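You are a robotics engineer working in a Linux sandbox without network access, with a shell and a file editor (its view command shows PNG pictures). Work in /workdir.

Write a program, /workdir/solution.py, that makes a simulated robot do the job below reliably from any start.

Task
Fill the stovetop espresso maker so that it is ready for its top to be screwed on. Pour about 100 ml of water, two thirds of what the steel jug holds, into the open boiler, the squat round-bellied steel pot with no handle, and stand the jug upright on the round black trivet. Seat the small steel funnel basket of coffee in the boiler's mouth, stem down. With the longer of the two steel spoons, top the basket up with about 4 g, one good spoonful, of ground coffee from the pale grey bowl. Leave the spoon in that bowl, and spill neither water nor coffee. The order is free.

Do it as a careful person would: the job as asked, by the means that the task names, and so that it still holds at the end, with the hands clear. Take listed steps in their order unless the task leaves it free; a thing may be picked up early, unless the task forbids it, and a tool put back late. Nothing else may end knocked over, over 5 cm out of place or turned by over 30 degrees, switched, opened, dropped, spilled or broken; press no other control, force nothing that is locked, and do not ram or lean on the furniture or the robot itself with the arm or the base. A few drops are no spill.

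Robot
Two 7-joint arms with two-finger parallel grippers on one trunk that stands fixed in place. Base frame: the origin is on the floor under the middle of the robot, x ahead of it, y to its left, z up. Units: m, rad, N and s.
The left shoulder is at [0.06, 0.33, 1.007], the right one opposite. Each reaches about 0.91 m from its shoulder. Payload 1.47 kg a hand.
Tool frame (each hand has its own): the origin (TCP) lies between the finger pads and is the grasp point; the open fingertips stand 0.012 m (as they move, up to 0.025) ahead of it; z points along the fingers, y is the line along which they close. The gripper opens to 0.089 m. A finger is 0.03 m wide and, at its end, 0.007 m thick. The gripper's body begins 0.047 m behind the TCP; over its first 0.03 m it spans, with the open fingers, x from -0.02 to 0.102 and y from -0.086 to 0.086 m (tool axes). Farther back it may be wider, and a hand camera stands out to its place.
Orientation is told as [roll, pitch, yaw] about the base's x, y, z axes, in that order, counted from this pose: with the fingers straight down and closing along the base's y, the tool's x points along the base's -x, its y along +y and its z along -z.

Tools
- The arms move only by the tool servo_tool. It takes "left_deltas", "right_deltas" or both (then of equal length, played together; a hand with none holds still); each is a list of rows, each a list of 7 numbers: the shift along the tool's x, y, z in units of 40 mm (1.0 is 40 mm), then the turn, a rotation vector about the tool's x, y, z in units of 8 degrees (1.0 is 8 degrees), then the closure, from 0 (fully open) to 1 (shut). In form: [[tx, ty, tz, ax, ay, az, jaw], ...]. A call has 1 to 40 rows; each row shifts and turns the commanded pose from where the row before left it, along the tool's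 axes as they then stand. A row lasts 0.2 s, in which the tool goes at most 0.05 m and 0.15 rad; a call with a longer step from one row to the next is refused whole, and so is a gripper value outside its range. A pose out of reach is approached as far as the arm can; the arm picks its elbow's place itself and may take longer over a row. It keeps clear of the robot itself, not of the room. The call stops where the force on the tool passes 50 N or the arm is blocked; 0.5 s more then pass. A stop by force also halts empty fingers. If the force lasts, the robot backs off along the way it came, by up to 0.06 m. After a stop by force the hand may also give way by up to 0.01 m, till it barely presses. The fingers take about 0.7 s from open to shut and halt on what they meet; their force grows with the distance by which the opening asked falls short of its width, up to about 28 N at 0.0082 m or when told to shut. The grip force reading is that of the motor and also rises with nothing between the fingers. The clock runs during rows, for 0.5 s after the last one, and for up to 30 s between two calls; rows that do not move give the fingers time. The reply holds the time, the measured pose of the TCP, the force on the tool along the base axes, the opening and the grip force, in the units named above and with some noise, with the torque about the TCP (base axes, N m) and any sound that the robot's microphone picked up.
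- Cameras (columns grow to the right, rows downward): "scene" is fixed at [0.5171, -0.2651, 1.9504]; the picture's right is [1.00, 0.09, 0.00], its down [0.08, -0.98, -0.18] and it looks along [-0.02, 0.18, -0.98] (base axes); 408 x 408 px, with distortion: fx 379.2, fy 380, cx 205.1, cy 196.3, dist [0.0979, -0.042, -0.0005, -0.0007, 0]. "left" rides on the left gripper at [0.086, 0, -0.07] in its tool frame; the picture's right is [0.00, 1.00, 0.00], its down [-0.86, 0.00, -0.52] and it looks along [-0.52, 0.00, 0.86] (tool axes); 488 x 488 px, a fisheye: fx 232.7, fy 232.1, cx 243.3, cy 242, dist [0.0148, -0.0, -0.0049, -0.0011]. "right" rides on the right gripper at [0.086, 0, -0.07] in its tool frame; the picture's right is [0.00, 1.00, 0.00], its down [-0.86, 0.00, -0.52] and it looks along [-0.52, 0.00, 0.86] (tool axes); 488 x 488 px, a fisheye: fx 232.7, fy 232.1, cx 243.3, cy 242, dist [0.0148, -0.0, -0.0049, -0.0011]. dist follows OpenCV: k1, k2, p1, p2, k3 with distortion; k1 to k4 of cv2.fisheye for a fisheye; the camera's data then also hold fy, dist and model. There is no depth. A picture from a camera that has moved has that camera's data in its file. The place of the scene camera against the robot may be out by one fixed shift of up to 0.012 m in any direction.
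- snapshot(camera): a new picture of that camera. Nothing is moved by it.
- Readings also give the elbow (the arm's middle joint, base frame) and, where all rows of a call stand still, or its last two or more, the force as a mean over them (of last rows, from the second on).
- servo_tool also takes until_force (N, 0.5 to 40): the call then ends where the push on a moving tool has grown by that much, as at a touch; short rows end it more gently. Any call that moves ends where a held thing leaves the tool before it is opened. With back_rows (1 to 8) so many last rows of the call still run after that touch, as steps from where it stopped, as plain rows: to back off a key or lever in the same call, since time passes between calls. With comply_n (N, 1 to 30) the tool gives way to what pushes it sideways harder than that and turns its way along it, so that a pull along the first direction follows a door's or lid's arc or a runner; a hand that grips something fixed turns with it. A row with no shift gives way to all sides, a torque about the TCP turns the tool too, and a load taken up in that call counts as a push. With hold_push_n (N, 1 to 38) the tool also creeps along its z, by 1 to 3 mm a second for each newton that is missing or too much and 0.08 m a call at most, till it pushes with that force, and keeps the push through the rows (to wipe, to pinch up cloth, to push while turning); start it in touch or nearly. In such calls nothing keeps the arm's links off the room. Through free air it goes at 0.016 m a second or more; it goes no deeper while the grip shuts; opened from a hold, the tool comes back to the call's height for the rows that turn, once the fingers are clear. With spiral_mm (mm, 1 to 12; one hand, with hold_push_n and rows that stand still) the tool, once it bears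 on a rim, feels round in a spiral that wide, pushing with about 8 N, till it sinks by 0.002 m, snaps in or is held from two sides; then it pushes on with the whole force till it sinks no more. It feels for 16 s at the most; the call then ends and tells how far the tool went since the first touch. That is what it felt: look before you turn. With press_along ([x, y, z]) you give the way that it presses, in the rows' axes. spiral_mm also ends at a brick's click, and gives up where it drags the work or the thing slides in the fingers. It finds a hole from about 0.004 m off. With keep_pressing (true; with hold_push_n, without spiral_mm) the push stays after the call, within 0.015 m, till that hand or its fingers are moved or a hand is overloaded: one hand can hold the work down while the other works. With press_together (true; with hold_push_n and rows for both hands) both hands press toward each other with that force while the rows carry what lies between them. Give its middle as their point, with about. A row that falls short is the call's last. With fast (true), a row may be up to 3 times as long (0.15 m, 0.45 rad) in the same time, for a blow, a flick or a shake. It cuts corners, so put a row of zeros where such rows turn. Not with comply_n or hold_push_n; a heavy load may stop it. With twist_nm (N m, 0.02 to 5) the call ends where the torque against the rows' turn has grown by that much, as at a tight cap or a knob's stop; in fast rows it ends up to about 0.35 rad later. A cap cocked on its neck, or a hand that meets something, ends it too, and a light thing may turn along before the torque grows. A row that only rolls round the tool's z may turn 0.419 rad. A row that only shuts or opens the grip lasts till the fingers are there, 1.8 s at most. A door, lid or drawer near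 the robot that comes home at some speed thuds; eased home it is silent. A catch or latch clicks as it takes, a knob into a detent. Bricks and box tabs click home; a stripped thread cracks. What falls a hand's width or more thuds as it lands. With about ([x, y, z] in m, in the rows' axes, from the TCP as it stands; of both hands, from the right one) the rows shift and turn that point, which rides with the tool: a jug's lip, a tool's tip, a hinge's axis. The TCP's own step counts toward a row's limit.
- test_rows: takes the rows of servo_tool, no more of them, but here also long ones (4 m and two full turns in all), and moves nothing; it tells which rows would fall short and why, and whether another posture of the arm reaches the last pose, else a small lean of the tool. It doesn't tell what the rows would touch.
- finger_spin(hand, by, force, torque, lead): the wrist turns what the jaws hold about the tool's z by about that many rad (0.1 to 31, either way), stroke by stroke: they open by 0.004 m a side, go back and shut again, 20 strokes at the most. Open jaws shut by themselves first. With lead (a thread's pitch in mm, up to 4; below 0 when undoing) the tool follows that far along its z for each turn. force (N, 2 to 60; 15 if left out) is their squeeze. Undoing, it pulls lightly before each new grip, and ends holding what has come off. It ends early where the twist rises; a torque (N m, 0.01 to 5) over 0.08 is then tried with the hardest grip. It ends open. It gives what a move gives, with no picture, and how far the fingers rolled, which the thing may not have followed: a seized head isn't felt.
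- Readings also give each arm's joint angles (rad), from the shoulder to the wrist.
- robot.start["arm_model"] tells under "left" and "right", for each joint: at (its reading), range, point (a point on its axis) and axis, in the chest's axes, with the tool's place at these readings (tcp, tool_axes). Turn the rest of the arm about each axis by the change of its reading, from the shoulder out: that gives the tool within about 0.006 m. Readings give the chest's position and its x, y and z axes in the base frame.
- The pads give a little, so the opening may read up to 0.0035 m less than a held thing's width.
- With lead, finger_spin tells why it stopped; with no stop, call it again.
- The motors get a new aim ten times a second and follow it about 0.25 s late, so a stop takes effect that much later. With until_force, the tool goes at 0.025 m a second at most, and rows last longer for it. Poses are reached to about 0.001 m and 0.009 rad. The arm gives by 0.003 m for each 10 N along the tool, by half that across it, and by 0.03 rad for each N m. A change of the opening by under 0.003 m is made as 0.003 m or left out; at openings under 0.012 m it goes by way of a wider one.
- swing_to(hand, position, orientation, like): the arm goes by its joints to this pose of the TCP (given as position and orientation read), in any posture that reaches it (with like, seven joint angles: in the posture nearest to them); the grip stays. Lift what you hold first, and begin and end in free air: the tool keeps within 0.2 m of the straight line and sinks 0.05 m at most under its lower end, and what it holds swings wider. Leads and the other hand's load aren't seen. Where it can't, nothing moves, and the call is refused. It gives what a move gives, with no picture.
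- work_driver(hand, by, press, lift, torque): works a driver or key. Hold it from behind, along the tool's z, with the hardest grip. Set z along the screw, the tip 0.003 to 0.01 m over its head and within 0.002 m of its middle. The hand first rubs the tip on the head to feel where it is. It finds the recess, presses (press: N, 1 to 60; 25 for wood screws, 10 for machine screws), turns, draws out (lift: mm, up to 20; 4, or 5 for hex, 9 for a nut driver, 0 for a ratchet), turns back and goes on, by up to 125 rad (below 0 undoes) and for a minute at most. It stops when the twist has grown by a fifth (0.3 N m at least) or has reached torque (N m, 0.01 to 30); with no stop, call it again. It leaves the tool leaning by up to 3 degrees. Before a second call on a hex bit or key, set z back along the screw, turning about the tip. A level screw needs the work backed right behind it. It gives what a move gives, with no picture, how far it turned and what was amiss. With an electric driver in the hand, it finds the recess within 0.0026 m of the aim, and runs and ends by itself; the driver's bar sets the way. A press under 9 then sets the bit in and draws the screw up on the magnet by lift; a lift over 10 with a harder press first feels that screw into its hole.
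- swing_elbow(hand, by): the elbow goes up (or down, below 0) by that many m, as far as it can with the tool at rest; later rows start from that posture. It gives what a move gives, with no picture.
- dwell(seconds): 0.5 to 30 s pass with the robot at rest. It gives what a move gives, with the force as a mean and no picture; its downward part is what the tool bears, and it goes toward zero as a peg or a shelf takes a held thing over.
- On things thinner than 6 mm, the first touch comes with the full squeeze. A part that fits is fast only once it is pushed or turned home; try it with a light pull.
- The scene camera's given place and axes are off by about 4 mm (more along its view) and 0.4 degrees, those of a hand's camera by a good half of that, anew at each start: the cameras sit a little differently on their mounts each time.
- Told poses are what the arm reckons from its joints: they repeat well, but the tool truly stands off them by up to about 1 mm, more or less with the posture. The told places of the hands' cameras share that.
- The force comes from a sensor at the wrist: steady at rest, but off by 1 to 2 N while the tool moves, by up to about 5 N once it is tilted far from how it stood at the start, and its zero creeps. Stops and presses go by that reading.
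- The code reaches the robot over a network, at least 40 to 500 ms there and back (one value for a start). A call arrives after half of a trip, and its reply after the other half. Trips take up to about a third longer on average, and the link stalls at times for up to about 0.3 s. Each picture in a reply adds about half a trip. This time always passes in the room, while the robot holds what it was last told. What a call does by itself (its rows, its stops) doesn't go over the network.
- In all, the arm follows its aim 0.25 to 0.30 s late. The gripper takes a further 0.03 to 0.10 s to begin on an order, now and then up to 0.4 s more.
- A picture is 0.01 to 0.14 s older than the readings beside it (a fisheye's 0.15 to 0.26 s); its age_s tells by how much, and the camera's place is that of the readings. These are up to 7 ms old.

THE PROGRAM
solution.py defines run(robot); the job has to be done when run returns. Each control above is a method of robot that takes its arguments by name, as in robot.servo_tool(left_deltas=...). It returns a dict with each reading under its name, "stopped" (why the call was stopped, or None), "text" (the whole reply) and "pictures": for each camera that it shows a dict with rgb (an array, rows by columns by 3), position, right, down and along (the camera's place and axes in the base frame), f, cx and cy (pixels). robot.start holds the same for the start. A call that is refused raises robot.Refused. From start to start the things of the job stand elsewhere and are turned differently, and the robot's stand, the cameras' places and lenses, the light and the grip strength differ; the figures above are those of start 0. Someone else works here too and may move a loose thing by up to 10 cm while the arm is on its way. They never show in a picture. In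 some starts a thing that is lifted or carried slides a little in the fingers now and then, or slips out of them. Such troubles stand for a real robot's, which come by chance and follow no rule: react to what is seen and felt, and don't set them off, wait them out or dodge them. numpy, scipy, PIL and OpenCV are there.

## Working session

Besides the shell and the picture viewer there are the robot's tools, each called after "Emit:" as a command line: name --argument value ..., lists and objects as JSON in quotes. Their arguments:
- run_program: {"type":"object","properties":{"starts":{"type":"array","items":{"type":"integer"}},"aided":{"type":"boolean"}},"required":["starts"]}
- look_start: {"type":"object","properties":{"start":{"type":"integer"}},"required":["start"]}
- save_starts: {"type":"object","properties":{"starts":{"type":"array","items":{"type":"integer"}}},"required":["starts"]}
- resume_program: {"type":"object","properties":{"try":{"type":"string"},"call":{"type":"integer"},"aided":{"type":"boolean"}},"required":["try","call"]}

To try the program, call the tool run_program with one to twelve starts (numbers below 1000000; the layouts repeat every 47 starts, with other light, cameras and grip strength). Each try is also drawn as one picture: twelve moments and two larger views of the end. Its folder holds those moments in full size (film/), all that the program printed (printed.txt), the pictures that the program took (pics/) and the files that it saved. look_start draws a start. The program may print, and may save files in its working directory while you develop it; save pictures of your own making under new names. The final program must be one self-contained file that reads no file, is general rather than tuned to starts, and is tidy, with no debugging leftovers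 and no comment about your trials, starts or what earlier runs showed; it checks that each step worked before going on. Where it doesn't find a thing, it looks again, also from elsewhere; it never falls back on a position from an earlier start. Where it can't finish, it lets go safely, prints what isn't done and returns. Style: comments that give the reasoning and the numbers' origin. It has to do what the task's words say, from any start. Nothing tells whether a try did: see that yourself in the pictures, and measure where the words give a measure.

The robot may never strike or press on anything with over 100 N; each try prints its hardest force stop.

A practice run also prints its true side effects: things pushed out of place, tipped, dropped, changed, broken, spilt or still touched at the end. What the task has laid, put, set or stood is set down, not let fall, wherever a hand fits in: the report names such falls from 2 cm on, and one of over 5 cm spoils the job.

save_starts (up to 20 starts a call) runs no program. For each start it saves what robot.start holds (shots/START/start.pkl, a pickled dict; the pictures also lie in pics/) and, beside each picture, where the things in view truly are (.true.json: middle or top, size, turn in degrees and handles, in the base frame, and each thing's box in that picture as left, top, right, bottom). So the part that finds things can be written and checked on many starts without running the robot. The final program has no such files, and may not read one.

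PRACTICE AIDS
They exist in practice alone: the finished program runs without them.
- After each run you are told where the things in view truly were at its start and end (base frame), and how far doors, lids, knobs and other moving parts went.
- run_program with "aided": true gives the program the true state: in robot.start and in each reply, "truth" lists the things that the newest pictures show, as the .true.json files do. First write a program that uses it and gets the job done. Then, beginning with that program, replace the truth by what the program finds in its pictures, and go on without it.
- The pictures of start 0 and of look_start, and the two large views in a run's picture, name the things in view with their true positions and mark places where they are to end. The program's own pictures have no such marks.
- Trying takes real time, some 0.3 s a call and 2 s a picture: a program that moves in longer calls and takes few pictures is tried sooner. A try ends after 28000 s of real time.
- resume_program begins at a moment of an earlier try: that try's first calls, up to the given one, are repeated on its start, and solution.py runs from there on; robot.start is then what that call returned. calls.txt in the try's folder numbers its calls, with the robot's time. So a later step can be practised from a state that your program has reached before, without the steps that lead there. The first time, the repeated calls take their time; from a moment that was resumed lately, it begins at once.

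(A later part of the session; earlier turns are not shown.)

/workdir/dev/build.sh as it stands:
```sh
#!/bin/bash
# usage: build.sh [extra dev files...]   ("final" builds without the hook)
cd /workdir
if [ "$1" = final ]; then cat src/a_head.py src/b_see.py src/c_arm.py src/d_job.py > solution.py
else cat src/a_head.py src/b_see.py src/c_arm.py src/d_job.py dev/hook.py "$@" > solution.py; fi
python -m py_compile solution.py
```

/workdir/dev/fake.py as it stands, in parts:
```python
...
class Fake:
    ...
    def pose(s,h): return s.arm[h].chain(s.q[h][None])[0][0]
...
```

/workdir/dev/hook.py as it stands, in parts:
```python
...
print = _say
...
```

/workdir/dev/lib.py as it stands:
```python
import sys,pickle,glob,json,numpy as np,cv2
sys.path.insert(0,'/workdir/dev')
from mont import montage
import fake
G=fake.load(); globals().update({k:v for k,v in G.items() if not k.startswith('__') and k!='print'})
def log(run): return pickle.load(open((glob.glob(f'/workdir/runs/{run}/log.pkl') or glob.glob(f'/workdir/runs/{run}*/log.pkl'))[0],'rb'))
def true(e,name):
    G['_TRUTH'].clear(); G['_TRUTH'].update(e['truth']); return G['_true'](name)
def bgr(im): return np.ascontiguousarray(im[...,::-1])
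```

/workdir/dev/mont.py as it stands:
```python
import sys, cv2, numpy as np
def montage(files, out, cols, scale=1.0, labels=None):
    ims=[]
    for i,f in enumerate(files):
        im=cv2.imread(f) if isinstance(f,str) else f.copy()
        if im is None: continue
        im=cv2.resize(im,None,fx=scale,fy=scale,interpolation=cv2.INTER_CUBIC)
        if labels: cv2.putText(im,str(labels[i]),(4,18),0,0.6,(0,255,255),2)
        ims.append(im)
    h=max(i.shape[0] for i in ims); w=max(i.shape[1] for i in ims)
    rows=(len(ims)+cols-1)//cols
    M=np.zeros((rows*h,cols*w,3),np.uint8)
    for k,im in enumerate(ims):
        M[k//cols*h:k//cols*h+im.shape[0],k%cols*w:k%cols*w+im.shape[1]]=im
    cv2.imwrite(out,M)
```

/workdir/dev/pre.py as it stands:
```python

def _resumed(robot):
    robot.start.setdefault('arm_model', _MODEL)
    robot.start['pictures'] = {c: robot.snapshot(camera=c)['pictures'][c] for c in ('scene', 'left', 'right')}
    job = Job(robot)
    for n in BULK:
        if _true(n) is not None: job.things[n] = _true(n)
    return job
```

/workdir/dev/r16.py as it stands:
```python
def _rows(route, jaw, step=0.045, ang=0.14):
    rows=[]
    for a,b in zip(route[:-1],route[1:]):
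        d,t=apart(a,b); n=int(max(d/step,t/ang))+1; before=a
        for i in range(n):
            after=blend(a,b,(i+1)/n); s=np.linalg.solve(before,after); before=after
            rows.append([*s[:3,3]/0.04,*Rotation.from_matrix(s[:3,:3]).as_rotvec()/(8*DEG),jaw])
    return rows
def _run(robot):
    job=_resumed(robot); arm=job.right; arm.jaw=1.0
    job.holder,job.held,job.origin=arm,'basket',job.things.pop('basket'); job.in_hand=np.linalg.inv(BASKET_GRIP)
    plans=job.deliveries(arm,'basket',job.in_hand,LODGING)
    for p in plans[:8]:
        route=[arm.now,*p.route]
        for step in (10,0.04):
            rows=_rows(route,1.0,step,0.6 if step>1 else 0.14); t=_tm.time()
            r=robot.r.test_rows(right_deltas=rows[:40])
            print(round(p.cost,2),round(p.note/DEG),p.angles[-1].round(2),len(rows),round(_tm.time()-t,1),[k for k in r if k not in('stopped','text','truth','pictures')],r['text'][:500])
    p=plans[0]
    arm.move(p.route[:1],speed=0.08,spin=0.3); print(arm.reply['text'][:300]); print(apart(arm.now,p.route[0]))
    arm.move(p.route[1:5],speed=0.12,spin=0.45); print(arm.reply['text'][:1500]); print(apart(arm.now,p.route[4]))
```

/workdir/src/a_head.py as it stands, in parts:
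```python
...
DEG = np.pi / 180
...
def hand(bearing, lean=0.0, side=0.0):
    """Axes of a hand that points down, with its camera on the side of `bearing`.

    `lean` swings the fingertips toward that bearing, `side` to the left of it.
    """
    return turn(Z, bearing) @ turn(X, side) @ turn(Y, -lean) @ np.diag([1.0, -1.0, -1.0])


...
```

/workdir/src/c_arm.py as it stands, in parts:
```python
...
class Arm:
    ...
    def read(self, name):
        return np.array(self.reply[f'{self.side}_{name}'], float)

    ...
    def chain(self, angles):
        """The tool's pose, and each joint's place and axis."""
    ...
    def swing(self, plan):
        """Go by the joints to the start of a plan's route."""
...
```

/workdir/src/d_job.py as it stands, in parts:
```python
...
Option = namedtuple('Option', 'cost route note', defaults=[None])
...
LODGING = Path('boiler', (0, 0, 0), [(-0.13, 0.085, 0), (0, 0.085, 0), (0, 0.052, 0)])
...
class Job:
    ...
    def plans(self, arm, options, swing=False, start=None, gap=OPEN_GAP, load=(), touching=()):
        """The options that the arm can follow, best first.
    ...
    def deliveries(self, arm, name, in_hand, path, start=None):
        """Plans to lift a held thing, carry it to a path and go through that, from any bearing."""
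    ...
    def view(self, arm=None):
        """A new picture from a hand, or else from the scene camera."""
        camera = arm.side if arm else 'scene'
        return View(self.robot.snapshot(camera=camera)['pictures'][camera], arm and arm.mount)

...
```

Emit:
resume_program --try "056_start29" --call 138 --aided true

```text
start 29: the program ran to its end; ended at 251 s after 15 calls; force stops 0; side effects: moka basket is still touched; picture: runs/057_start29/film.png
truly, at the start (base frame, m): steel milk jug middle [0.386, -0.112, 0.965], turned 99.0 degrees; espresso maker boiler middle [0.431, 0.098, 0.944], turned -73.0 degrees; trivet top [0.626, -0.346, 0.928], turned 52.0 degrees; coffee funnel basket middle [0.496, 0.372, 0.941], turned 44.0 degrees; moka pot top [0.431, 0.098, 0.914], turned -73.0 degrees; spoon middle [0.845, -0.079, 0.921], turned 133.0 degrees; cereal bowl middle [0.758, 0.167, 0.942], turned 120.0 degrees
truly, at the end (base frame, m): steel milk jug middle [0.61, -0.353, 0.983], turned -167.0 degrees; espresso maker boiler middle [0.431, 0.098, 0.944], turned -73.0 degrees; trivet top [0.626, -0.346, 0.928], turned 52.0 degrees; coffee funnel basket middle [0.422, 0.275, 1.033], turned 26.0 degrees; moka pot top [0.431, 0.098, 0.914], turned -73.0 degrees; spoon middle [0.845, -0.079, 0.921], turned 133.0 degrees; cereal bowl middle [0.758, 0.167, 0.942], turned 120.0 degrees
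truly, parts that move: oven mode dial turns from 0 (shut) to 270 (open) degrees: 0 at the start, 0 to 0 on the way, 0 at the end; espresso maker lid turns from 0 (shut) to 108 (open) degrees: -0 at the start, -0 to -0 on the way, -0 at the end; cloth cupboard drawer slides from 0 (shut) to 475 (open) mm: 0 at the start, 0 to 0 on the way, 0 at the end
```

```bash
cd /workdir; cat runs/057*/out.txt | cut -c1-620
```

```text
0.08 300 [ 1.25  0.25  0.03  2.05 -1.49  1.36  2.27] 7 0.7 ['right hand would fall short'] right hand would fall short: row 4, 5, 6, 7 (row 4: the arm would meet the other arm; short by 0.032 m and 0.087 rad; another posture of the arm reaches the last pose)
0.08 300 [ 1.25  0.25  0.03  2.05 -1.49  1.36  2.27] 16 0.5 ['right hand would fall short'] right hand would fall short: row 8, 9, 10, 11 (row 8: the arm would meet the other arm; short by 0.007 m and 0.017 rad; another posture of the arm reaches the last pose)
0.08 315 [ 1.2   0.08  0.    2.25 -1.74  1.1   2.33] 7 0.5 ['right hand would fall short'] right hand would fall short: row 4, 5, 6 (row 4: the arm would meet the other arm; short by 0.058 m and 0.07 rad; another posture of the arm reaches the last pose)
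0.08 315 [ 1.2   0.08  0.    2.25 -1.74  1.1   2.33] 16 0.5 ['right hand would fall short'] right hand would fall short: row 8, 9, 10, 11 (row 8: the arm would meet the other arm; short by 0.028 m and 0.035 rad; another posture of the arm reaches the last pose)
0.1 330 [ 1.13 -0.04 -0.06  2.38 -2.08  0.84  2.44] 7 0.2 ['every row is in reach'] every row is in reach
0.1 330 [ 1.13 -0.04 -0.06  2.38 -2.08  0.84  2.44] 16 0.3 ['every row is in reach'] every row is in reach
0.1 285 [ 1.27  0.44  0.06  1.77 -1.31  1.6   2.24] 7 0.5 ['right hand would fall short'] right hand would fall short: row 5, 6 (row 5: the arm would meet the other arm; short by 0.04 m and 0.192 rad; another posture of the arm reaches the last pose)
0.1 285 [ 1.27  0.44  0.06  1.77 -1.31  1.6   2.24] 16 0.4 ['right hand would fall short'] right hand would fall short: row 10, 11 (row 10: the arm would meet the other arm; short by 0.018 m and 0.087 rad; another posture of the arm reaches the last pose)
0.23 345 [ 1.1  -0.1  -0.16  2.41 -2.55  0.61  2.69] 7 0.3 ['every row is in reach'] every row is in reach
0.23 345 [ 1.1  -0.1  -0.16  2.41 -2.55  0.61  2.69] 16 0.3 ['every row is in reach'] every row is in reach
time: 249.2
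left_position: [0.3001, 0.48, 1.2199]
left_orientation: [-0.003, 0.002, -2.618]
left_contact_force: [-0.1, -0.4, 0.1]
left_moment: [0.06, -0.02, 0.0]
left_finger_gap: 0.0889
left_finger_force: 0.1
left_joint angles: [-0.543, -0.506, -0.007, 1.768, -0.007, 1.878, -0.028]
left_elbow: [-0.0
(np.float64(0.0009096364262579966), np.float64(0.0033111239301631145))
time: 251.3
left_position: [0.3001, 0.48, 1.2199]
left_orientation: [-0.003, 0.0, -2.618]
left_contact_force: [-0.1, -0.3, 0.2]
left_moment: [0.05, -0.01, 0.0]
left_finger_gap: 0.0889
left_finger_force: 0.0
left_joint angles: [-0.543, -0.506, -0.007, 1.768, -0.007, 1.878, -0.028]
left_elbow: [-0.0219, 0.2812, 1.289]
right_position: [0.4075, 0.2764, 1.0438]
right_orientation: [0.0, 1.354, -3.107]
right_contact_force: [-0.2, -0.6, -0.3]
right_moment: [0.01, 0.05, 0.1]
right_finger_gap: 0.0595
right_finger_force: 27.0
right_joint angles: [1.3, 0.579, 0.077, 1.487, -1.525, 1.278, 2.026]
right_elbow: [0.1111, -0.132, 1.2241]
right hand out of reach, approached as far as the arm can: row 7 (row 7: the arm would meet the other arm; short by 0.015 m and 0.035 rad)
right joints allow a turn about the tool's z of: [1.047, -5.061]
chest position: [0.0, 0.0002, 1.007]
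chest axes: [[1.0, 0.0, 0.0], [0.0, 1.0, 0.0], [0.0, 0.0, 1.0]]
(np.float64(0.08257287051262213), np.float64(0.2092544696333148))
```

```bash
cd /workdir; python - <<'E'
s=open('/workdir/dev/r16.py').read()
s=s[:s.index("    for p in plans[:8]:")]+'''    L=job.left; job.things['boiler']=pose((0.40,0.22,0.979)); plans+=job.deliveries(arm,'basket',job.in_hand,LODGING)
    job.things['boiler']=pose((0.46,0.30,0.979)); plans+=job.deliveries(arm,'basket',job.in_hand,LODGING)
    for spot in (None,(0.25,0.70,1.22),(0.06,0.78,1.22),(-0.2,0.68,1.22)):
        if spot:
            try: L.swing(job.plans(L,[Option(0,[pose(spot,hand(b*DEG))]) for b in range(0,360,30)],swing=True)[0])
            except Exception as e: print(spot,e); continue
            job.view(L); job.view()
        print(spot,L.read('joint angles').round(2),L.read('elbow'))
        o=[]
        for p in plans:
            r=robot.r.test_rows(right_deltas=_rows([arm.now,*p.route],1.0,10,0.6)); P=arm.chain(p.angles)[1]
            d=np.linalg.norm(P[:,[4,6]]-L.shoulder,axis=2).min(0)
            o.append(('%.2f,%.2f'%tuple(d))+('+' if 'every row is in reach' in r else '-' if 'other arm' in r['text'] else '?'))
        print(' '.join(sorted(o)))
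'''
open('/workdir/dev/r16.py','w').write(s)
E
dev/build.sh dev/model.py dev/pre.py dev/r16.py
```

```text
(no output)
```

Emit:
resume_program --try "056_start29" --call 138 --aided true

```text
start 29: the program ran to its end; ended at 262 s after 68 calls; force stops 0; side effects: moka basket is still touched; picture: runs/058_start29/film.png
truly, at the start (base frame, m): steel milk jug middle [0.386, -0.112, 0.965], turned 99.0 degrees; espresso maker boiler middle [0.431, 0.098, 0.944], turned -73.0 degrees; trivet top [0.626, -0.346, 0.928], turned 52.0 degrees; coffee funnel basket middle [0.496, 0.372, 0.941], turned 44.0 degrees; moka pot top [0.431, 0.098, 0.914], turned -73.0 degrees; spoon middle [0.845, -0.079, 0.921], turned 133.0 degrees; cereal bowl middle [0.758, 0.167, 0.942], turned 120.0 degrees
truly, at the end (base frame, m): steel milk jug middle [0.61, -0.353, 0.983], turned -167.0 degrees; espresso maker boiler middle [0.431, 0.098, 0.944], turned -73.0 degrees; trivet top [0.626, -0.346, 0.928], turned 52.0 degrees; coffee funnel basket middle [0.497, 0.371, 0.941], turned 44.0 degrees; moka pot top [0.431, 0.098, 0.914], turned -73.0 degrees; spoon middle [0.845, -0.079, 0.921], turned 133.0 degrees; cereal bowl middle [0.758, 0.167, 0.942], turned 120.0 degrees; oven mode dial middle [0.325, 0.37, 0.802], turned to 0.0 degrees (shut 0.0, open 270.0); espresso cup middle [0.645, 0.68, 0.938], turned 150.0 degrees; espresso cup middle [0.75, 0.67, 0.938], turned 110.0 degrees
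truly, parts that move: oven mode dial turns from 0 (shut) to 270 (open) degrees: 0 at the start, 0 to 0 on the way, 0 at the end; oven temperature dial turns from 0 (shut) to 260 (open) degrees: 0 at the start, 0 to 0 on the way, 0 at the end
```

```bash
cd /workdir; cat runs/058*/out.txt | cut -c1-620; cat > tmp/x.py <<'E'
import sys; sys.path.insert(0,'/workdir/dev')
from lib import *
L=log('058'); montage([bgr(e['pic']['rgb']) for e in L[4:] if e['cam']=='left'],'tmp/m.png',3,0.75)
E
python tmp/x.py
```

```text
None [-0.54 -0.51 -0.01  1.77 -0.01  1.88 -0.03] [-0.0218  0.281   1.2891]
0.11,0.14- 0.13,0.17- 0.16,0.12- 0.16,0.21- 0.18,0.16- 0.20,0.19- 0.22,0.14- 0.25,0.18- 0.25,0.20- 0.25,0.21- 0.25,0.24+ 0.25,0.24+ 0.25,0.24+ 0.25,0.26+
(0.25, 0.7, 1.22) [-1.08 -0.08 -0.02  1.39 -0.    1.83 -0.57] [0.0731 0.3558 1.3029]
0.11,0.14- 0.13,0.17- 0.16,0.12- 0.16,0.21- 0.18,0.16- 0.20,0.19- 0.22,0.14- 0.25,0.18- 0.25,0.20- 0.25,0.21- 0.25,0.24+ 0.25,0.24+ 0.25,0.24+ 0.25,0.26+
(0.06, 0.78, 1.22) [-1.29  0.05 -0.3   1.24  0.02  1.85 -1.06] [0.063  0.3961 1.2969]
0.11,0.14- 0.13,0.17- 0.16,0.12- 0.16,0.21- 0.18,0.16- 0.20,0.19- 0.22,0.14- 0.25,0.18- 0.25,0.20- 0.25,0.21- 0.25,0.24+ 0.25,0.24+ 0.25,0.24+ 0.25,0.26+
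(-0.2, 0.68, 1.22) [-1.56 -0.01 -0.64  1.3  -0.    1.84 -1.16] [0.0292 0.3699 1.3   ]
0.11,0.14- 0.13,0.17- 0.16,0.12- 0.16,0.21- 0.18,0.16- 0.20,0.19- 0.22,0.14- 0.25,0.18+ 0.25,0.20+ 0.25,0.21+ 0.25,0.24+ 0.25,0.24+ 0.25,0.24+ 0.25,0.26+
```

View /workdir/tmp/m.png

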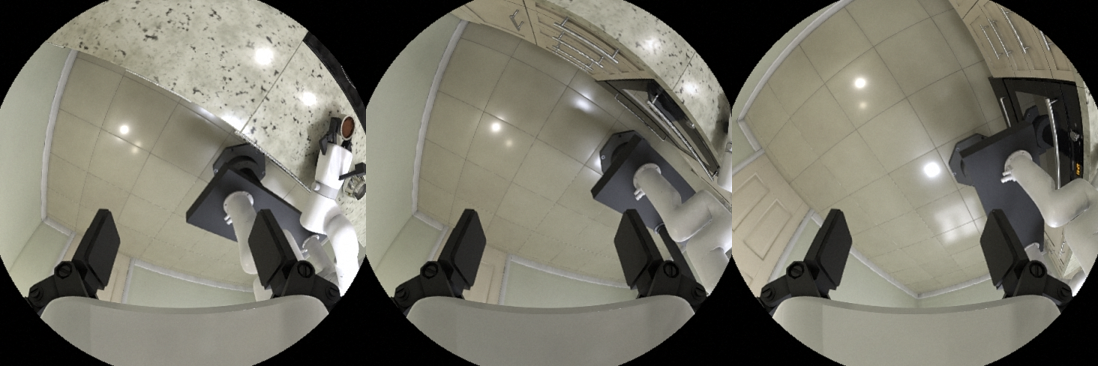

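```bash
cd /workdir; sed -n '/seat_basket (/,$p' runs/056_start19/out.txt | grep -E 'spoon|Setback' | cut -c1-130 | sed 's/take_spoon.lift_spoon.//' | head -50; cat > tmp/x.py <<'E'
import sys; sys.path.insert(0,'/workdir/dev')
from lib import *
L=log('056_start19'); last=None; ims=[];lab=[]
for e in L[1:]:
    t=e['truth']['spoon']; k=(t['centre'],t['yaw'],t['tilt'])
    if k!=last and e['n']<335: print(e['n'],e['reply']['time'],k); last=k
    if e['n'] in (184,198,236,240): ims.append(bgr(e['pic']['rgb'])); lab.append(e['n'])
montage(ims,'tmp/m.png',4,0.7,lab)
E
python tmp/x.py
```

```text
   plan move the spoon: cost 1.18 q [-0.3  0.5  1.   1.1 -0.2  2.  -2.6] -> [-0.4  0.5  1.   1.6 -0.3  1.5 -2.6]
   plan take the spoon: cost 0.49 q [ 0.2  0.3  0.   1.3  0.1  1.2 -0.3] -> [ 0.2  0.6  0.   1.3  0.1  0.8 -0.3]
  find 157 move_spoon/lift_spoon/approach spoon err -0.2,1.3 -0.4d moved 0.9 [0.53, 0.45, 0.25]
  find 159 move_spoon/lift_spoon/approach spoon err -0.2,0.8 -0.1d moved 0.4 [0.52, 0.44, 0.29]
  find 161 move_spoon/lift_spoon/approach spoon err -0.3,0.5 0.0d moved 0.3 [0.57, 0.49, 0.27]
[168 t=307] lift_spoon (36s real)
   plan lay the spoon down: cost 0.59 q [-0.3  0.5  1.   1.1 -0.2  2.  -2.6] -> [-0.4  0.5  1.   1.6 -0.3  1.5 -2.6]
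[175 t=323] move_spoon (62s real)
   plan take the spoon: cost 0.66 q [ 1.1  0.3 -0.1  1.4 -0.7  1.1  1.3] -> [ 1.1  0.4 -0.2  1.7 -0.9  0.8  1.7]
  find 180 approach spoon err -2.0,-1.1 -0.0d moved 1.4 [0.48, 0.4, 0.28]
  find 182 approach spoon err -3.0,-1.4 -0.7d moved 1.0 [0.5, 0.42, 0.31]
  find 184 approach spoon err -3.7,-1.7 0.2d moved 0.7 [0.54, 0.46, 0.26]
Setback: the spoon is not in the fingers (opening 0.000).
  find 205 recover/survey/tour spoon NONE [0.36, 0.22, 0.22]
  find 205 recover/survey/tour spoon NONE [0.32, 0.24, 0.22]
  find 219 recover/survey/tour spoon NONE [0.36, 0.21, 0.2]
  find 219 recover/survey/tour spoon NONE [0.32, 0.27, 0.26]
  find 233 recover/survey/tour spoon NONE [0.36, 0.22, 0.21]
  find 233 recover/survey/tour spoon NONE [0.32, 0.27, 0.26]
   plan take the spoon: cost 0.90 q [ 0.7  0.3  0.4  1.4 -0.9  1.2  1.4] -> [ 0.7  0.5  0.3  1.7 -1.1  0.9  1.8]
  find 236 approach spoon err -1.2,1.7 1.2d moved 86.0 [0.41, 0.3, 0.28]
  find 238 approach spoon NONE [0.31, 0.31, 0.27]
  find 240 approach spoon NONE [0.34, 0.28, 0.26]
Setback: the spoon is not in the fingers (opening 0.000).
  find 261 recover/survey/tour spoon NONE [0.35, 0.22, 0.21]
  find 261 recover/survey/tour spoon NONE [0.32, 0.26, 0.24]
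  find 275 recover/survey/tour spoon NONE [0.34, 0.21, 0.21]
  find 275 recover/survey/tour spoon NONE [0.31, 0.27, 0.21]
  find 289 recover/survey/tour spoon NONE [0.34, 0.23, 0.22]
  find 289 recover/survey/tour spoon NONE [0.31, 0.27, 0.26]
   plan take the spoon: cost 0.82 q [ 0.7  0.3  0.4  1.4 -0.9  1.2  1.4] -> [ 0.7  0.5  0.3  1.7 -1.1  0.9  1.8]
  find 292 approach spoon NONE [0.3, 0.29, 0.26]
  find 294 approach spoon NONE [0.29, 0.28, 0.27]
  find 296 approach spoon NONE [0.33, 0.28, 0.27]
Setback: the spoon is not in the fingers (opening 0.000).
  find 317 recover/survey/tour spoon err -0.7,1.8 1.1d [0.36, 0.23, 0.21]
  find 317 recover/survey/tour spoon NONE [0.33, 0.24, 0.2]
   plan take the spoon: cost 1.22 q [ 0.9  0.4  0.3  1.3 -0.9  1.3  1.4] -> [ 0.9  0.6  0.3  1.4 -1.1  1.   1.7]
  find 320 approach spoon err -0.6,1.5 1.7d moved 0.3 [0.54, 0.46, 0.26]
  find 322 approach spoon err -1.8,0.8 1.7d moved 1.4 [0.51, 0.43, 0.28]
  find 324 approach spoon err -2.8,-0.0 1.1d moved 1.3 [0.46, 0.38, 0.24]
[331 t=662] lift_spoon (32s real)
  inspect 333 scoop/deliver/inspect spoon (0.69) change 0.0mm 0.0d gap 0.0077 err [-0.8  0.3 -3.7] tilt 0.1/7
  inspect 336 scoop/deliver/inspect spoon (0.69) change 0.0mm 0.0d gap 0.0077 err [-0.8  0.  -3.5] tilt 0.3/7
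  inspect 338 top_up/scoop/inspect spoon (0.69) change 0.0mm 0.0d gap 0.0077 err [-0.5  0.2 -3.1] tilt 40.2/41
  inspect 341 tip_in/deliver/inspect spoon (0.69) change 0.0mm 0.0d gap 0.0077 err [-1.1  0.2 -4.2] tilt 0.2/8
   plan empty the spoon: cost 0.56 q [ 0.5  0.3 -0.1  1.6 -0.8  1.   1.6] -> [ 0.6 -0.3 -0.   2.3  0.7  0.4  1.4]
  inspect 344 tip_in/deliver/inspect spoon (0.69) change 0.0mm 0.0d gap 0.0077 err [-1.1  0.6 -3.4] tilt 0.5/8
  inspect 350 leave_spoon/deliver/inspect spoon (0.69) change 0.0mm 0.0d gap 0.0077 err [-0.9 -0.1 -3.1] tilt 0.5/8
   plan leave the spoon: cost 0.16 q [ 0.5 -0.2  0.7  2.2 -0.7  1.1  1.8] -> [ 0.1  0.4  0.4  1.5 -0.8  1.1  1.5]
3 4.2 ([0.739, -0.149, 0.921], -152.0, 0)
180 333.1 ([0.516, -0.14, 0.919], 5.0, 0)
194 357.5 ([0.501, -0.224, 0.919], 1.0, 14)
332 662.4 ([0.501, -0.225, 0.949], 1.0, 7)
```

View /workdir/tmp/m.png

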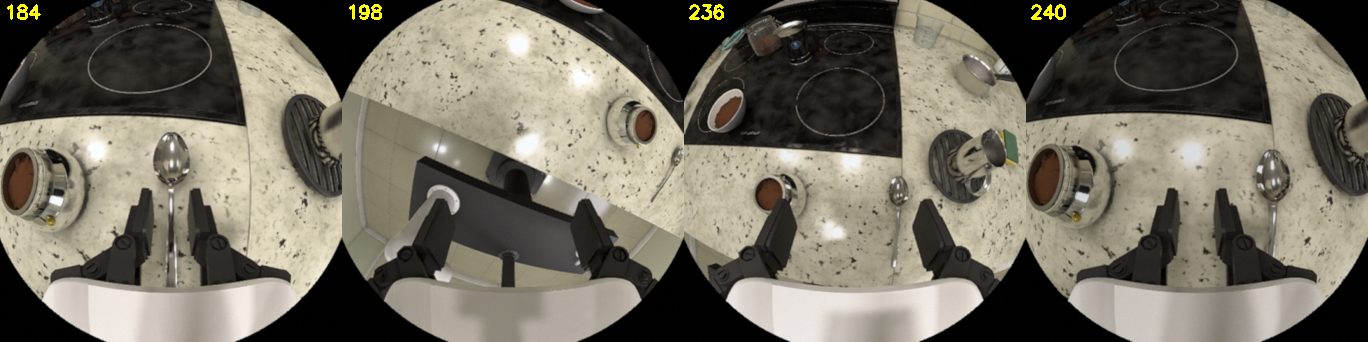

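```bash
cd /workdir; wc -l src/*; cat src/a_head.py; cat src/b_see.py
```

```text
  115 src/a_head.py
  250 src/b_see.py
  152 src/c_arm.py
  926 src/d_job.py
 1443 total
"""Fill a stovetop espresso maker: water, funnel basket, one spoonful of coffee.

The hand cameras find every thing by its known outline. Each move is chosen from
several candidates, tried first on a model of the arm. Units: m, rad, N, s.
"""
from collections import namedtuple

import cv2
import numpy as np
from scipy.ndimage import map_coordinates
from scipy.optimize import least_squares
from scipy.spatial.transform import Rotation

DEG = np.pi / 180
X, Y, Z = np.eye(3)

# Heights above the floor and sizes of the things, measured on this kitchen.
COUNTER = 0.910
HOB = 0.912
# A thing's frame lies in the middle of its rim. The jug's x points to its handle; the
# spoon's rim is the edge of its head, and its x points to the tip.
RIM = {'bowl': 0.972, 'basket': 0.972, 'trivet': 0.928, 'jug': 1.020, 'boiler': 0.979, 'spoon': 0.926}
HEADED = ('jug', 'spoon', 'upturned spoon')     # the others are round
UPTURNED_RIM = 0.913        # of a spoon that has fallen on its face
JUG_HEIGHT = RIM['jug'] - COUNTER
SEATED_RIM = 0.981          # of the basket, when its flange lies on the boiler

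# Each thing as upright cylinders to keep clear of: offset along its x, radius, top over its rim.
BULK = {
    'jug': [(0, 0.046, 0), (0.062, 0.022, -0.01)],
    'boiler': [(0, 0.036, 0.002), (0, 0.052, -0.024)],
    'basket': [(0, 0.035, 0)],
    'bowl': [(0, 0.066, 0)],
    'trivet': [(0, 0.096, 0)],
    'spoon': [(offset, 0.025, 0.004) for offset in (0, -0.045, -0.09, -0.135)],
}


class Setback(Exception):
    """A step did not go as it should; it may be tried again."""


# ---------------------------------------------------------------- poses (4 x 4)

def turn(axis, angle):
    return Rotation.from_rotvec(axis * angle).as_matrix()


def heading(bearing):
    return np.array([np.cos(bearing), np.sin(bearing), 0])


def bearing_of(vector):
    return np.arctan2(vector[1], vector[0])


def wrap(angle):
    return (angle + np.pi) % (2 * np.pi) - np.pi


def pose(position, axes=np.eye(3)):
    result = np.eye(4)
    result[:3, :3], result[:3, 3] = axes, position
    return result


def shifted(frame, shift):
    return pose(frame[:3, 3] + shift, frame[:3, :3])


def tilt_of(frame):
    return np.arccos(np.clip(frame[2, 2], -1, 1))


def at_height(frame, height):
    return shifted(frame, Z * (height - frame[2, 3]))


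def hand(bearing, lean=0.0, side=0.0):
    """Axes of a hand that points down, with its camera on the side of `bearing`.

    `lean` swings the fingertips toward that bearing, `side` to the left of it.
    """
    return turn(Z, bearing) @ turn(X, side) @ turn(Y, -lean) @ np.diag([1.0, -1.0, -1.0])


def levelled(axes):
    """The nearest axes with which the fingers point along the horizontal."""
    return turn(np.cross(Z, heading(bearing_of(axes[:, 2]))), np.arcsin(axes[2, 2])) @ axes


def blend(first, second, share):
    """The poses `share` of the way between two stacks of poses."""
    between = Rotation.from_matrix(first[..., :3, :3].swapaxes(-1, -2) @ second[..., :3, :3])
    result = first + (second - first) * share
    result[..., :3, :3] = first[..., :3, :3] @ Rotation.from_rotvec(between.as_rotvec() * share).as_matrix()
    return result


def apart(first, second):
    """Distance and angle between poses."""
    cosine = ((first[..., :3, :3] * second[..., :3, :3]).sum((-1, -2)) - 1) / 2
    return np.linalg.norm(first[..., :3, 3] - second[..., :3, 3], axis=-1), np.arccos(np.clip(cosine, -1, 1))


def ways(start, end):
    """Two routes from pose to pose, turning about the vertical either way round.

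    The last joint cannot make a full turn, so often only one of them works.
    """
    angle = wrap(bearing_of(end[:3, 1]) - bearing_of(start[:3, 1]))
    untwisted = pose(end[:3, 3], turn(Z, -angle) @ end[:3, :3])
    steps = [(share, blend(start, untwisted, share)) for share in (0.25, 0.5, 0.75, 1.0)]
    return [[pose(step[:3, 3], turn(Z, whole * share) @ step[:3, :3]) for share, step in steps]
            for whole in (angle, angle - np.copysign(2 * np.pi, angle))]


# ---------------------------------------------------------------- seeing

def ring(radius):
    return radius * np.array([heading(angle) for angle in np.linspace(0, 2 * np.pi, 49)])


def mirrored(line):
    return [line, line * (1, -1, 1)]


def dense(line, count):
    """A line through these points (x, y, z in mm), evenly divided."""
    line = np.array(line) / 1000
    length = np.r_[0, np.cumsum(np.linalg.norm(np.diff(line, axis=0), axis=1))]
    return np.stack([np.interp(np.linspace(0, length[-1], count), length, axis) for axis in line.T], 1)


def teardrop():
    """The jug's rim: a circle drawn out into the spout, opposite the handle."""
    angles = np.linspace(-180, 180, 61)
    radii = 0.0341 + 0.0085 * np.exp(-(angles / 19) ** 2)
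    return -radii[:, None] * np.array([heading(angle * DEG) for angle in angles])


# Edges that show from any side, in each thing's own frame: first those in the plane of its rim, then the rest.
OUTLINE = {
    'jug': ([teardrop()],
            mirrored(dense([(x, 7.7, z) for x, z in ((41, -15), (52, -12.6), (63.5, -15), (73, -22.5), (78, -33), (79, -45))], 11))),
    'boiler': ([ring(0.0333)], []),
    'basket': ([ring(0.0291)], []),
    'bowl': ([ring(0.064)], []),
    'trivet': ([ring(0.090)], []),
    'spoon': (mirrored(dense([(29, 0, 0), (29, 6, 0), (25, 10, 0), (18, 14.5, 0), (8, 18.5, 0), (-2, 19.7, 0), (-10, 18.5, 0),
                              (-20, 14, 0), (-25, 10, 0), (-31, 3.5, 0)], 21)),
              mirrored(dense([(-34, 3, 3), (-42, 3, 4), (-65, 3.6, 0.5), (-95, 5, -5), (-135, 6.2, -11.5), (-157, 6, -12.5)], 19))),
}
# On its face, the spoon rests on its tip and the arch of its neck, which lifts the handle by 3 degrees.
OUTLINE['upturned spoon'] = tuple([line * (1, 1, -1) @ turn(Y, 3 * DEG).T for line in lines] for lines in OUTLINE['spoon'])
# The agreement that counts as a find. Speckles and other things' edges reach about 0.3.
SURE = 0.36


def edge_field(rgb, blur):
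    """For each pixel, how clearly an edge runs through it and which way: cosine and sine of twice its angle.

    Polished steel may be lighter or darker than what lies behind it, so the sense of an edge is
    left out, and its strength is taken against its surroundings.
    """
    image = cv2.GaussianBlur(rgb.astype(np.float32), (0, 0), 0.6 * blur)
    across, down = cv2.Scharr(image, -1, 1, 0) / 32, cv2.Scharr(image, -1, 0, 1) / 32
    parts = np.stack([down ** 2 - across ** 2, -2 * across * down, across ** 2 + down ** 2], -1).mean(2)
    parts = cv2.GaussianBlur(parts, (0, 0), 0.8 * blur)
    # A slope of one grey level per blur is grain.
    floor = cv2.GaussianBlur(parts[..., 2], (0, 0), 3 * blur) + blur ** -2
    return parts[..., :2] / (parts[..., 2] + floor)[..., None]


class View:
    """A camera's picture, with its place corrected by the measured `mount` error."""

    def __init__(self, picture, mount=None):
        mount = np.zeros(6) if mount is None else mount
        self.picture = picture
        self.rgb = np.ascontiguousarray(picture['rgb'])
        axes = Rotation.from_matrix([picture['right'], picture['down'], picture['along']]).as_matrix()
        self.position = np.array(picture['position']) + mount[:3] @ axes
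        self.axes = Rotation.from_rotvec(mount[3:]).as_matrix() @ axes
        self.focal = np.array([picture['f'], picture['fy']])
        self.centre = np.array([picture['cx'], picture['cy']])
        self.fisheye = len(picture['dist']) == 4
        self.lens = np.r_[np.array(picture['dist'])[3::-1] if self.fisheye else picture['dist'][1::-1], 1]
        self.fields = {}

    def pixels(self, points):
        """Where points appear in the picture."""
        seen = (points - self.position) @ self.axes.T
        across = np.hypot(seen[..., 0], seen[..., 1]) + 1e-9
        out = np.arctan2(across, seen[..., 2]) if self.fisheye else across / seen[..., 2]
        return seen[..., :2] * (out * np.polyval(self.lens, out ** 2) / across)[..., None] * self.focal + self.centre

    def shows(self, pixels):
        """Whether pixels lie in the picture and, for a hand's camera, in its round image and above the palm."""
        inside = (np.minimum(pixels, len(self.rgb) - 1 - pixels) > 2).all(-1)
        if self.fisheye:
            off = (pixels - self.centre) / self.focal
            inside &= (np.hypot(off[..., 0], off[..., 1]) < 1.12) & (off[..., 1] < 0.6)
        return inside

    def sample(self, points):
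        """The colours at a grid of points."""
        return cv2.remap(self.rgb, self.pixels(points).astype(np.float32), None, cv2.INTER_CUBIC)

    def fineness(self, point):
        """Pixels to the metre at a point."""
        return self.focal[0] / np.linalg.norm(point - self.position, axis=-1)

    def support(self, frames, lines, blur):
        """For each pose of an outline: how far the edges agree with it, and how much of it is in view."""
        level = max(0, round(2 * np.log2(blur * self.fineness(frames[0, :3, 3]))))
        if level not in self.fields:
            self.fields[level] = edge_field(self.rgb, 2 ** (level / 2))
        drawn = [self.pixels(line @ frames[:, :3, :3].swapaxes(1, 2) + frames[:, None, :3, 3]) for line in lines]
        middles = np.concatenate([line[:, 1:] + line[:, :-1] for line in drawn], 1) / 2
        steps = np.concatenate([np.diff(line, axis=1) for line in drawn], 1) @ (1, 1j)
        field = map_coordinates(self.fields[level] @ (1, -1j), (middles[..., 1], middles[..., 0]), order=1)
        shown = self.shows(middles)
        return ((field * steps ** 2).real / np.abs(steps) ** 2 * shown).mean(1), shown.mean(1)

    def colours(self, frame, radius):
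        """The colours on a circle in a frame's x-y plane, as far as it is in view."""
        points = ring(radius) @ frame[:3, :3].T + frame[:3, 3]
        return self.sample(points[None])[0, self.shows(self.pixels(points))].astype(float)


def sheet(frame, reach, step):
    """A square grid of points in a frame's x-y plane; columns go along x, rows along y."""
    ticks = np.arange(-round(reach / step), round(reach / step) + 1) * step
    return frame[:3, 3] + ticks[None, :, None] * frame[:3, 0] + ticks[:, None, None] * frame[:3, 1]


def is_coffee(colours):
    """Ground coffee is the only thing here with half as much red again as green, in any light."""
    return (colours[..., 0] > 1.3 * colours[..., 1] + 3) & (colours[..., 0] > 1.6 * colours[..., 2])


def agreement(views, name, frames, blur):
    """How well each pose of a thing fits the views: 0 for chance, about 0.5 for a clear outline."""
    total = weight = 0
    for view in views:
        support, shown = view.support(frames, sum(OUTLINE[name], []), blur)
        worth = view.fineness(frames[0, :3, 3])
        total, weight = total + worth * support, weight + worth * shown
    # An outline that is mostly out of view proves little.
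    return total / np.maximum(weight, 0.6 * max(view.fineness(frames[0, :3, 3]) for view in views))


def fit(views, name, guess, spread, pivot=None, count=400):
    """The pose near a guess that fits the views best, and its agreement.

    `spread` tells how far the thing may have shifted along and turned about the axes of `pivot`.
    A cloud of poses is drawn, and drawn again round its best, on ever sharper edges.
    """
    pivot = guess if pivot is None else pivot
    spread, chance = np.array(spread), np.random.default_rng(0)
    best = np.zeros((1, 6))
    for share, blur in ((1, 3), (0.4, 2), (0.2, 1.4), (0.12, 1), (0.08, 1), (0.05, 1), (0.03, 1), (0.015, 1)):
        tries = np.vstack([best, best[chance.integers(len(best), size=count)] + share * chance.normal(size=(count, 6))])
        motions = np.tile(np.eye(4), (len(tries), 1, 1))
        motions[:, :3, 3] = tries[:, :3] * spread[:3]
        motions[:, :3, :3] = Rotation.from_rotvec(tries[:, 3:] * spread[3:]).as_matrix()
        frames = pivot @ motions @ np.linalg.solve(pivot, guess)
        scores = agreement(views, name, frames, blur / 1000)
        # Where the edges leave a choice, the smaller change is the likelier.
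        order = np.argsort(0.003 * (tries ** 2 * (spread > 0)).sum(1) - scores)
        best = tries[order[:12]]
    return frames[order[0]], scores[order[0]]


def candidates(views, name, middle, reach):
    """The places within reach of `middle`, at its height, whose edges look most like a thing's rim."""
    step = 0.0015
    points = sheet(pose(middle), reach + 0.05, step)
    total, weight = 0, 0
    for view in views:
        # Near views from above count most.
        worth = view.shows(view.pixels(points)) * (view.fineness(points) / view.focal[0]) ** 3 * (view.position[2] - middle[2]) ** 2
        total, weight = total + worth * (edge_field(view.sample(points), 1.2) @ (1, 1j)), weight + worth
    field = total / (weight + 1e-6)
    scores = np.zeros(field.shape)
    for bearing in range(0, 360, 10) if name in HEADED else [0]:
        stamp = np.zeros((131, 131), complex)
        for line in OUTLINE[name][0]:
            line = dense(line * 1000, 200) @ turn(Z, bearing * DEG).T @ (1, 1j, 0) / step
            cells = np.round(line[1:] + 65 + 65j)
            np.add.at(stamp, (cells.imag.astype(int), cells.real.astype(int)), (np.diff(line) / np.abs(np.diff(line))) ** 2)
        scores = np.maximum(scores, sum(cv2.filter2D(part(field), -1, part(stamp), borderType=cv2.BORDER_CONSTANT) for part in (np.real, np.imag)))
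    peaks = (scores == cv2.dilate(scores, np.ones((9, 9)))) & (np.abs(points - middle).max(-1) <= reach)
    return points[peaks][np.argsort(-scores[peaks])]


def has_its_colours(views, name, frame):
    """Tells apart rings of like size: the basket from the boiler, the trivet from the rings on the hob."""
    def colours(radius):
        return np.vstack([view.colours(frame, radius) for view in views] + [np.zeros((1, 3))])

    if name == 'trivet':
        return np.percentile(colours(0.105), 70) > 1.5 * np.percentile(colours(0.086), 40) + 20
    if name == 'bowl':
        return is_coffee(colours(0.035)).mean() > 0.3
    return 'spoon' in name or (is_coffee(colours(0.014)).mean() > 0.4) == (name == 'basket')


def locate(views, name, guess, reach, free):
    """A thing's pose, at the height of a guess and within reach of it, on a place that is `free` (or None), and its agreement."""
    found = [(None, SURE)]
    spread = (0.002, 0.002, 0, 0, 0, 3 * DEG * (name in HEADED))
    places = [place for place in candidates(views, name, guess[:3, 3], reach) if free(place)]
    for frame in [guess] + [pose(place) for place in places[:5]]:
        place = frame[:3, 3]
        seeing = sorted((view for view in views if view.shows(view.pixels(place))), key=lambda view: -view.fineness(place))[:4]
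        if not seeing or not has_its_colours(seeing, name, frame):
            continue
        if name in HEADED and frame is not guess:
            for blur in (0.003, 0.0014):
                frames = np.array([pose(frame[:3, 3], turn(Z, bearing * DEG)) for bearing in range(0, 360, 4)])
                frame = fit(seeing, name, frames[agreement(seeing, name, frames, blur).argmax()], spread, count=50)[0]
        fitted, score = fit(seeing, name, frame, spread, count=100)
        # A thing is seldom moved, so a fit where it last stood needs less proof.
        found.append((fitted, score + 0.08 * (frame is guess)))
    locate.scores = sorted((round(float(pair[1]), 2) for pair in found[1:]), reverse=True)
    return max(found, key=lambda pair: pair[1])


def mount_error(pictures):
    """How a hand camera really sits: the shift and turn that make its views of the counter agree."""
    views = [View(picture) for picture in pictures]
    step, reach = 0.001, 0.25
    marks = []
    for view in views:
        centre = np.r_[view.position[:2], COUNTER]
        flat = cv2.cvtColor(view.sample(sheet(pose(centre), reach, step)), cv2.COLOR_RGB2GRAY)
        spots, looks = cv2.SIFT_create(1500, contrastThreshold=0.02).detectAndCompute(flat, None)
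        # OpenCV's SIFT reports its spots a quarter of a pixel too far along both axes.
        points = np.array([centre + np.r_[(np.array(spot.pt) - 0.25) * step - reach, 0] for spot in spots])
        marks.append((points, looks / np.linalg.norm(looks, axis=1, keepdims=True)))
    pairs = []
    for i, (points, looks) in enumerate(marks):
        for j, (others, other_looks) in enumerate(marks[:i]):
            likeness = looks @ other_looks.T * (np.linalg.norm(points[:, None] - others, axis=2) < 0.02)
            best = likeness.argmax(1)
            sure = (likeness.max(1) > 0.94) & (likeness.argmax(0)[best] == np.arange(len(best)))
            pairs.append([(k, (spots - views[k].position) @ views[k].axes.T)
                          for k, spots in ((i, points[sure]), (j, others[best[sure]]))])

    def misses(mount):
        def landing(index, rays):
            view = View(pictures[index], mount)
            rays = rays @ view.axes
            return view.position[:2] + rays[:, :2] * (COUNTER - view.position[2]) / rays[:, 2:]
        return np.concatenate([(landing(*first) - landing(*second)).ravel() for first, second in pairs])

    def costs(mount):
        # Misses count less beyond 0.5 mm (speckles off the counter's plane, wrong pairs);
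        # the error itself is expected to be some 2 mm and 4 mrad.
        miss = misses(mount) / 0.0005
        return np.r_[miss / (1 + miss ** 2) ** 0.25, mount[:3] / 0.002, mount[3:] / 0.004]

    return least_squares(costs, np.zeros(6), x_scale=1e-3).x
```

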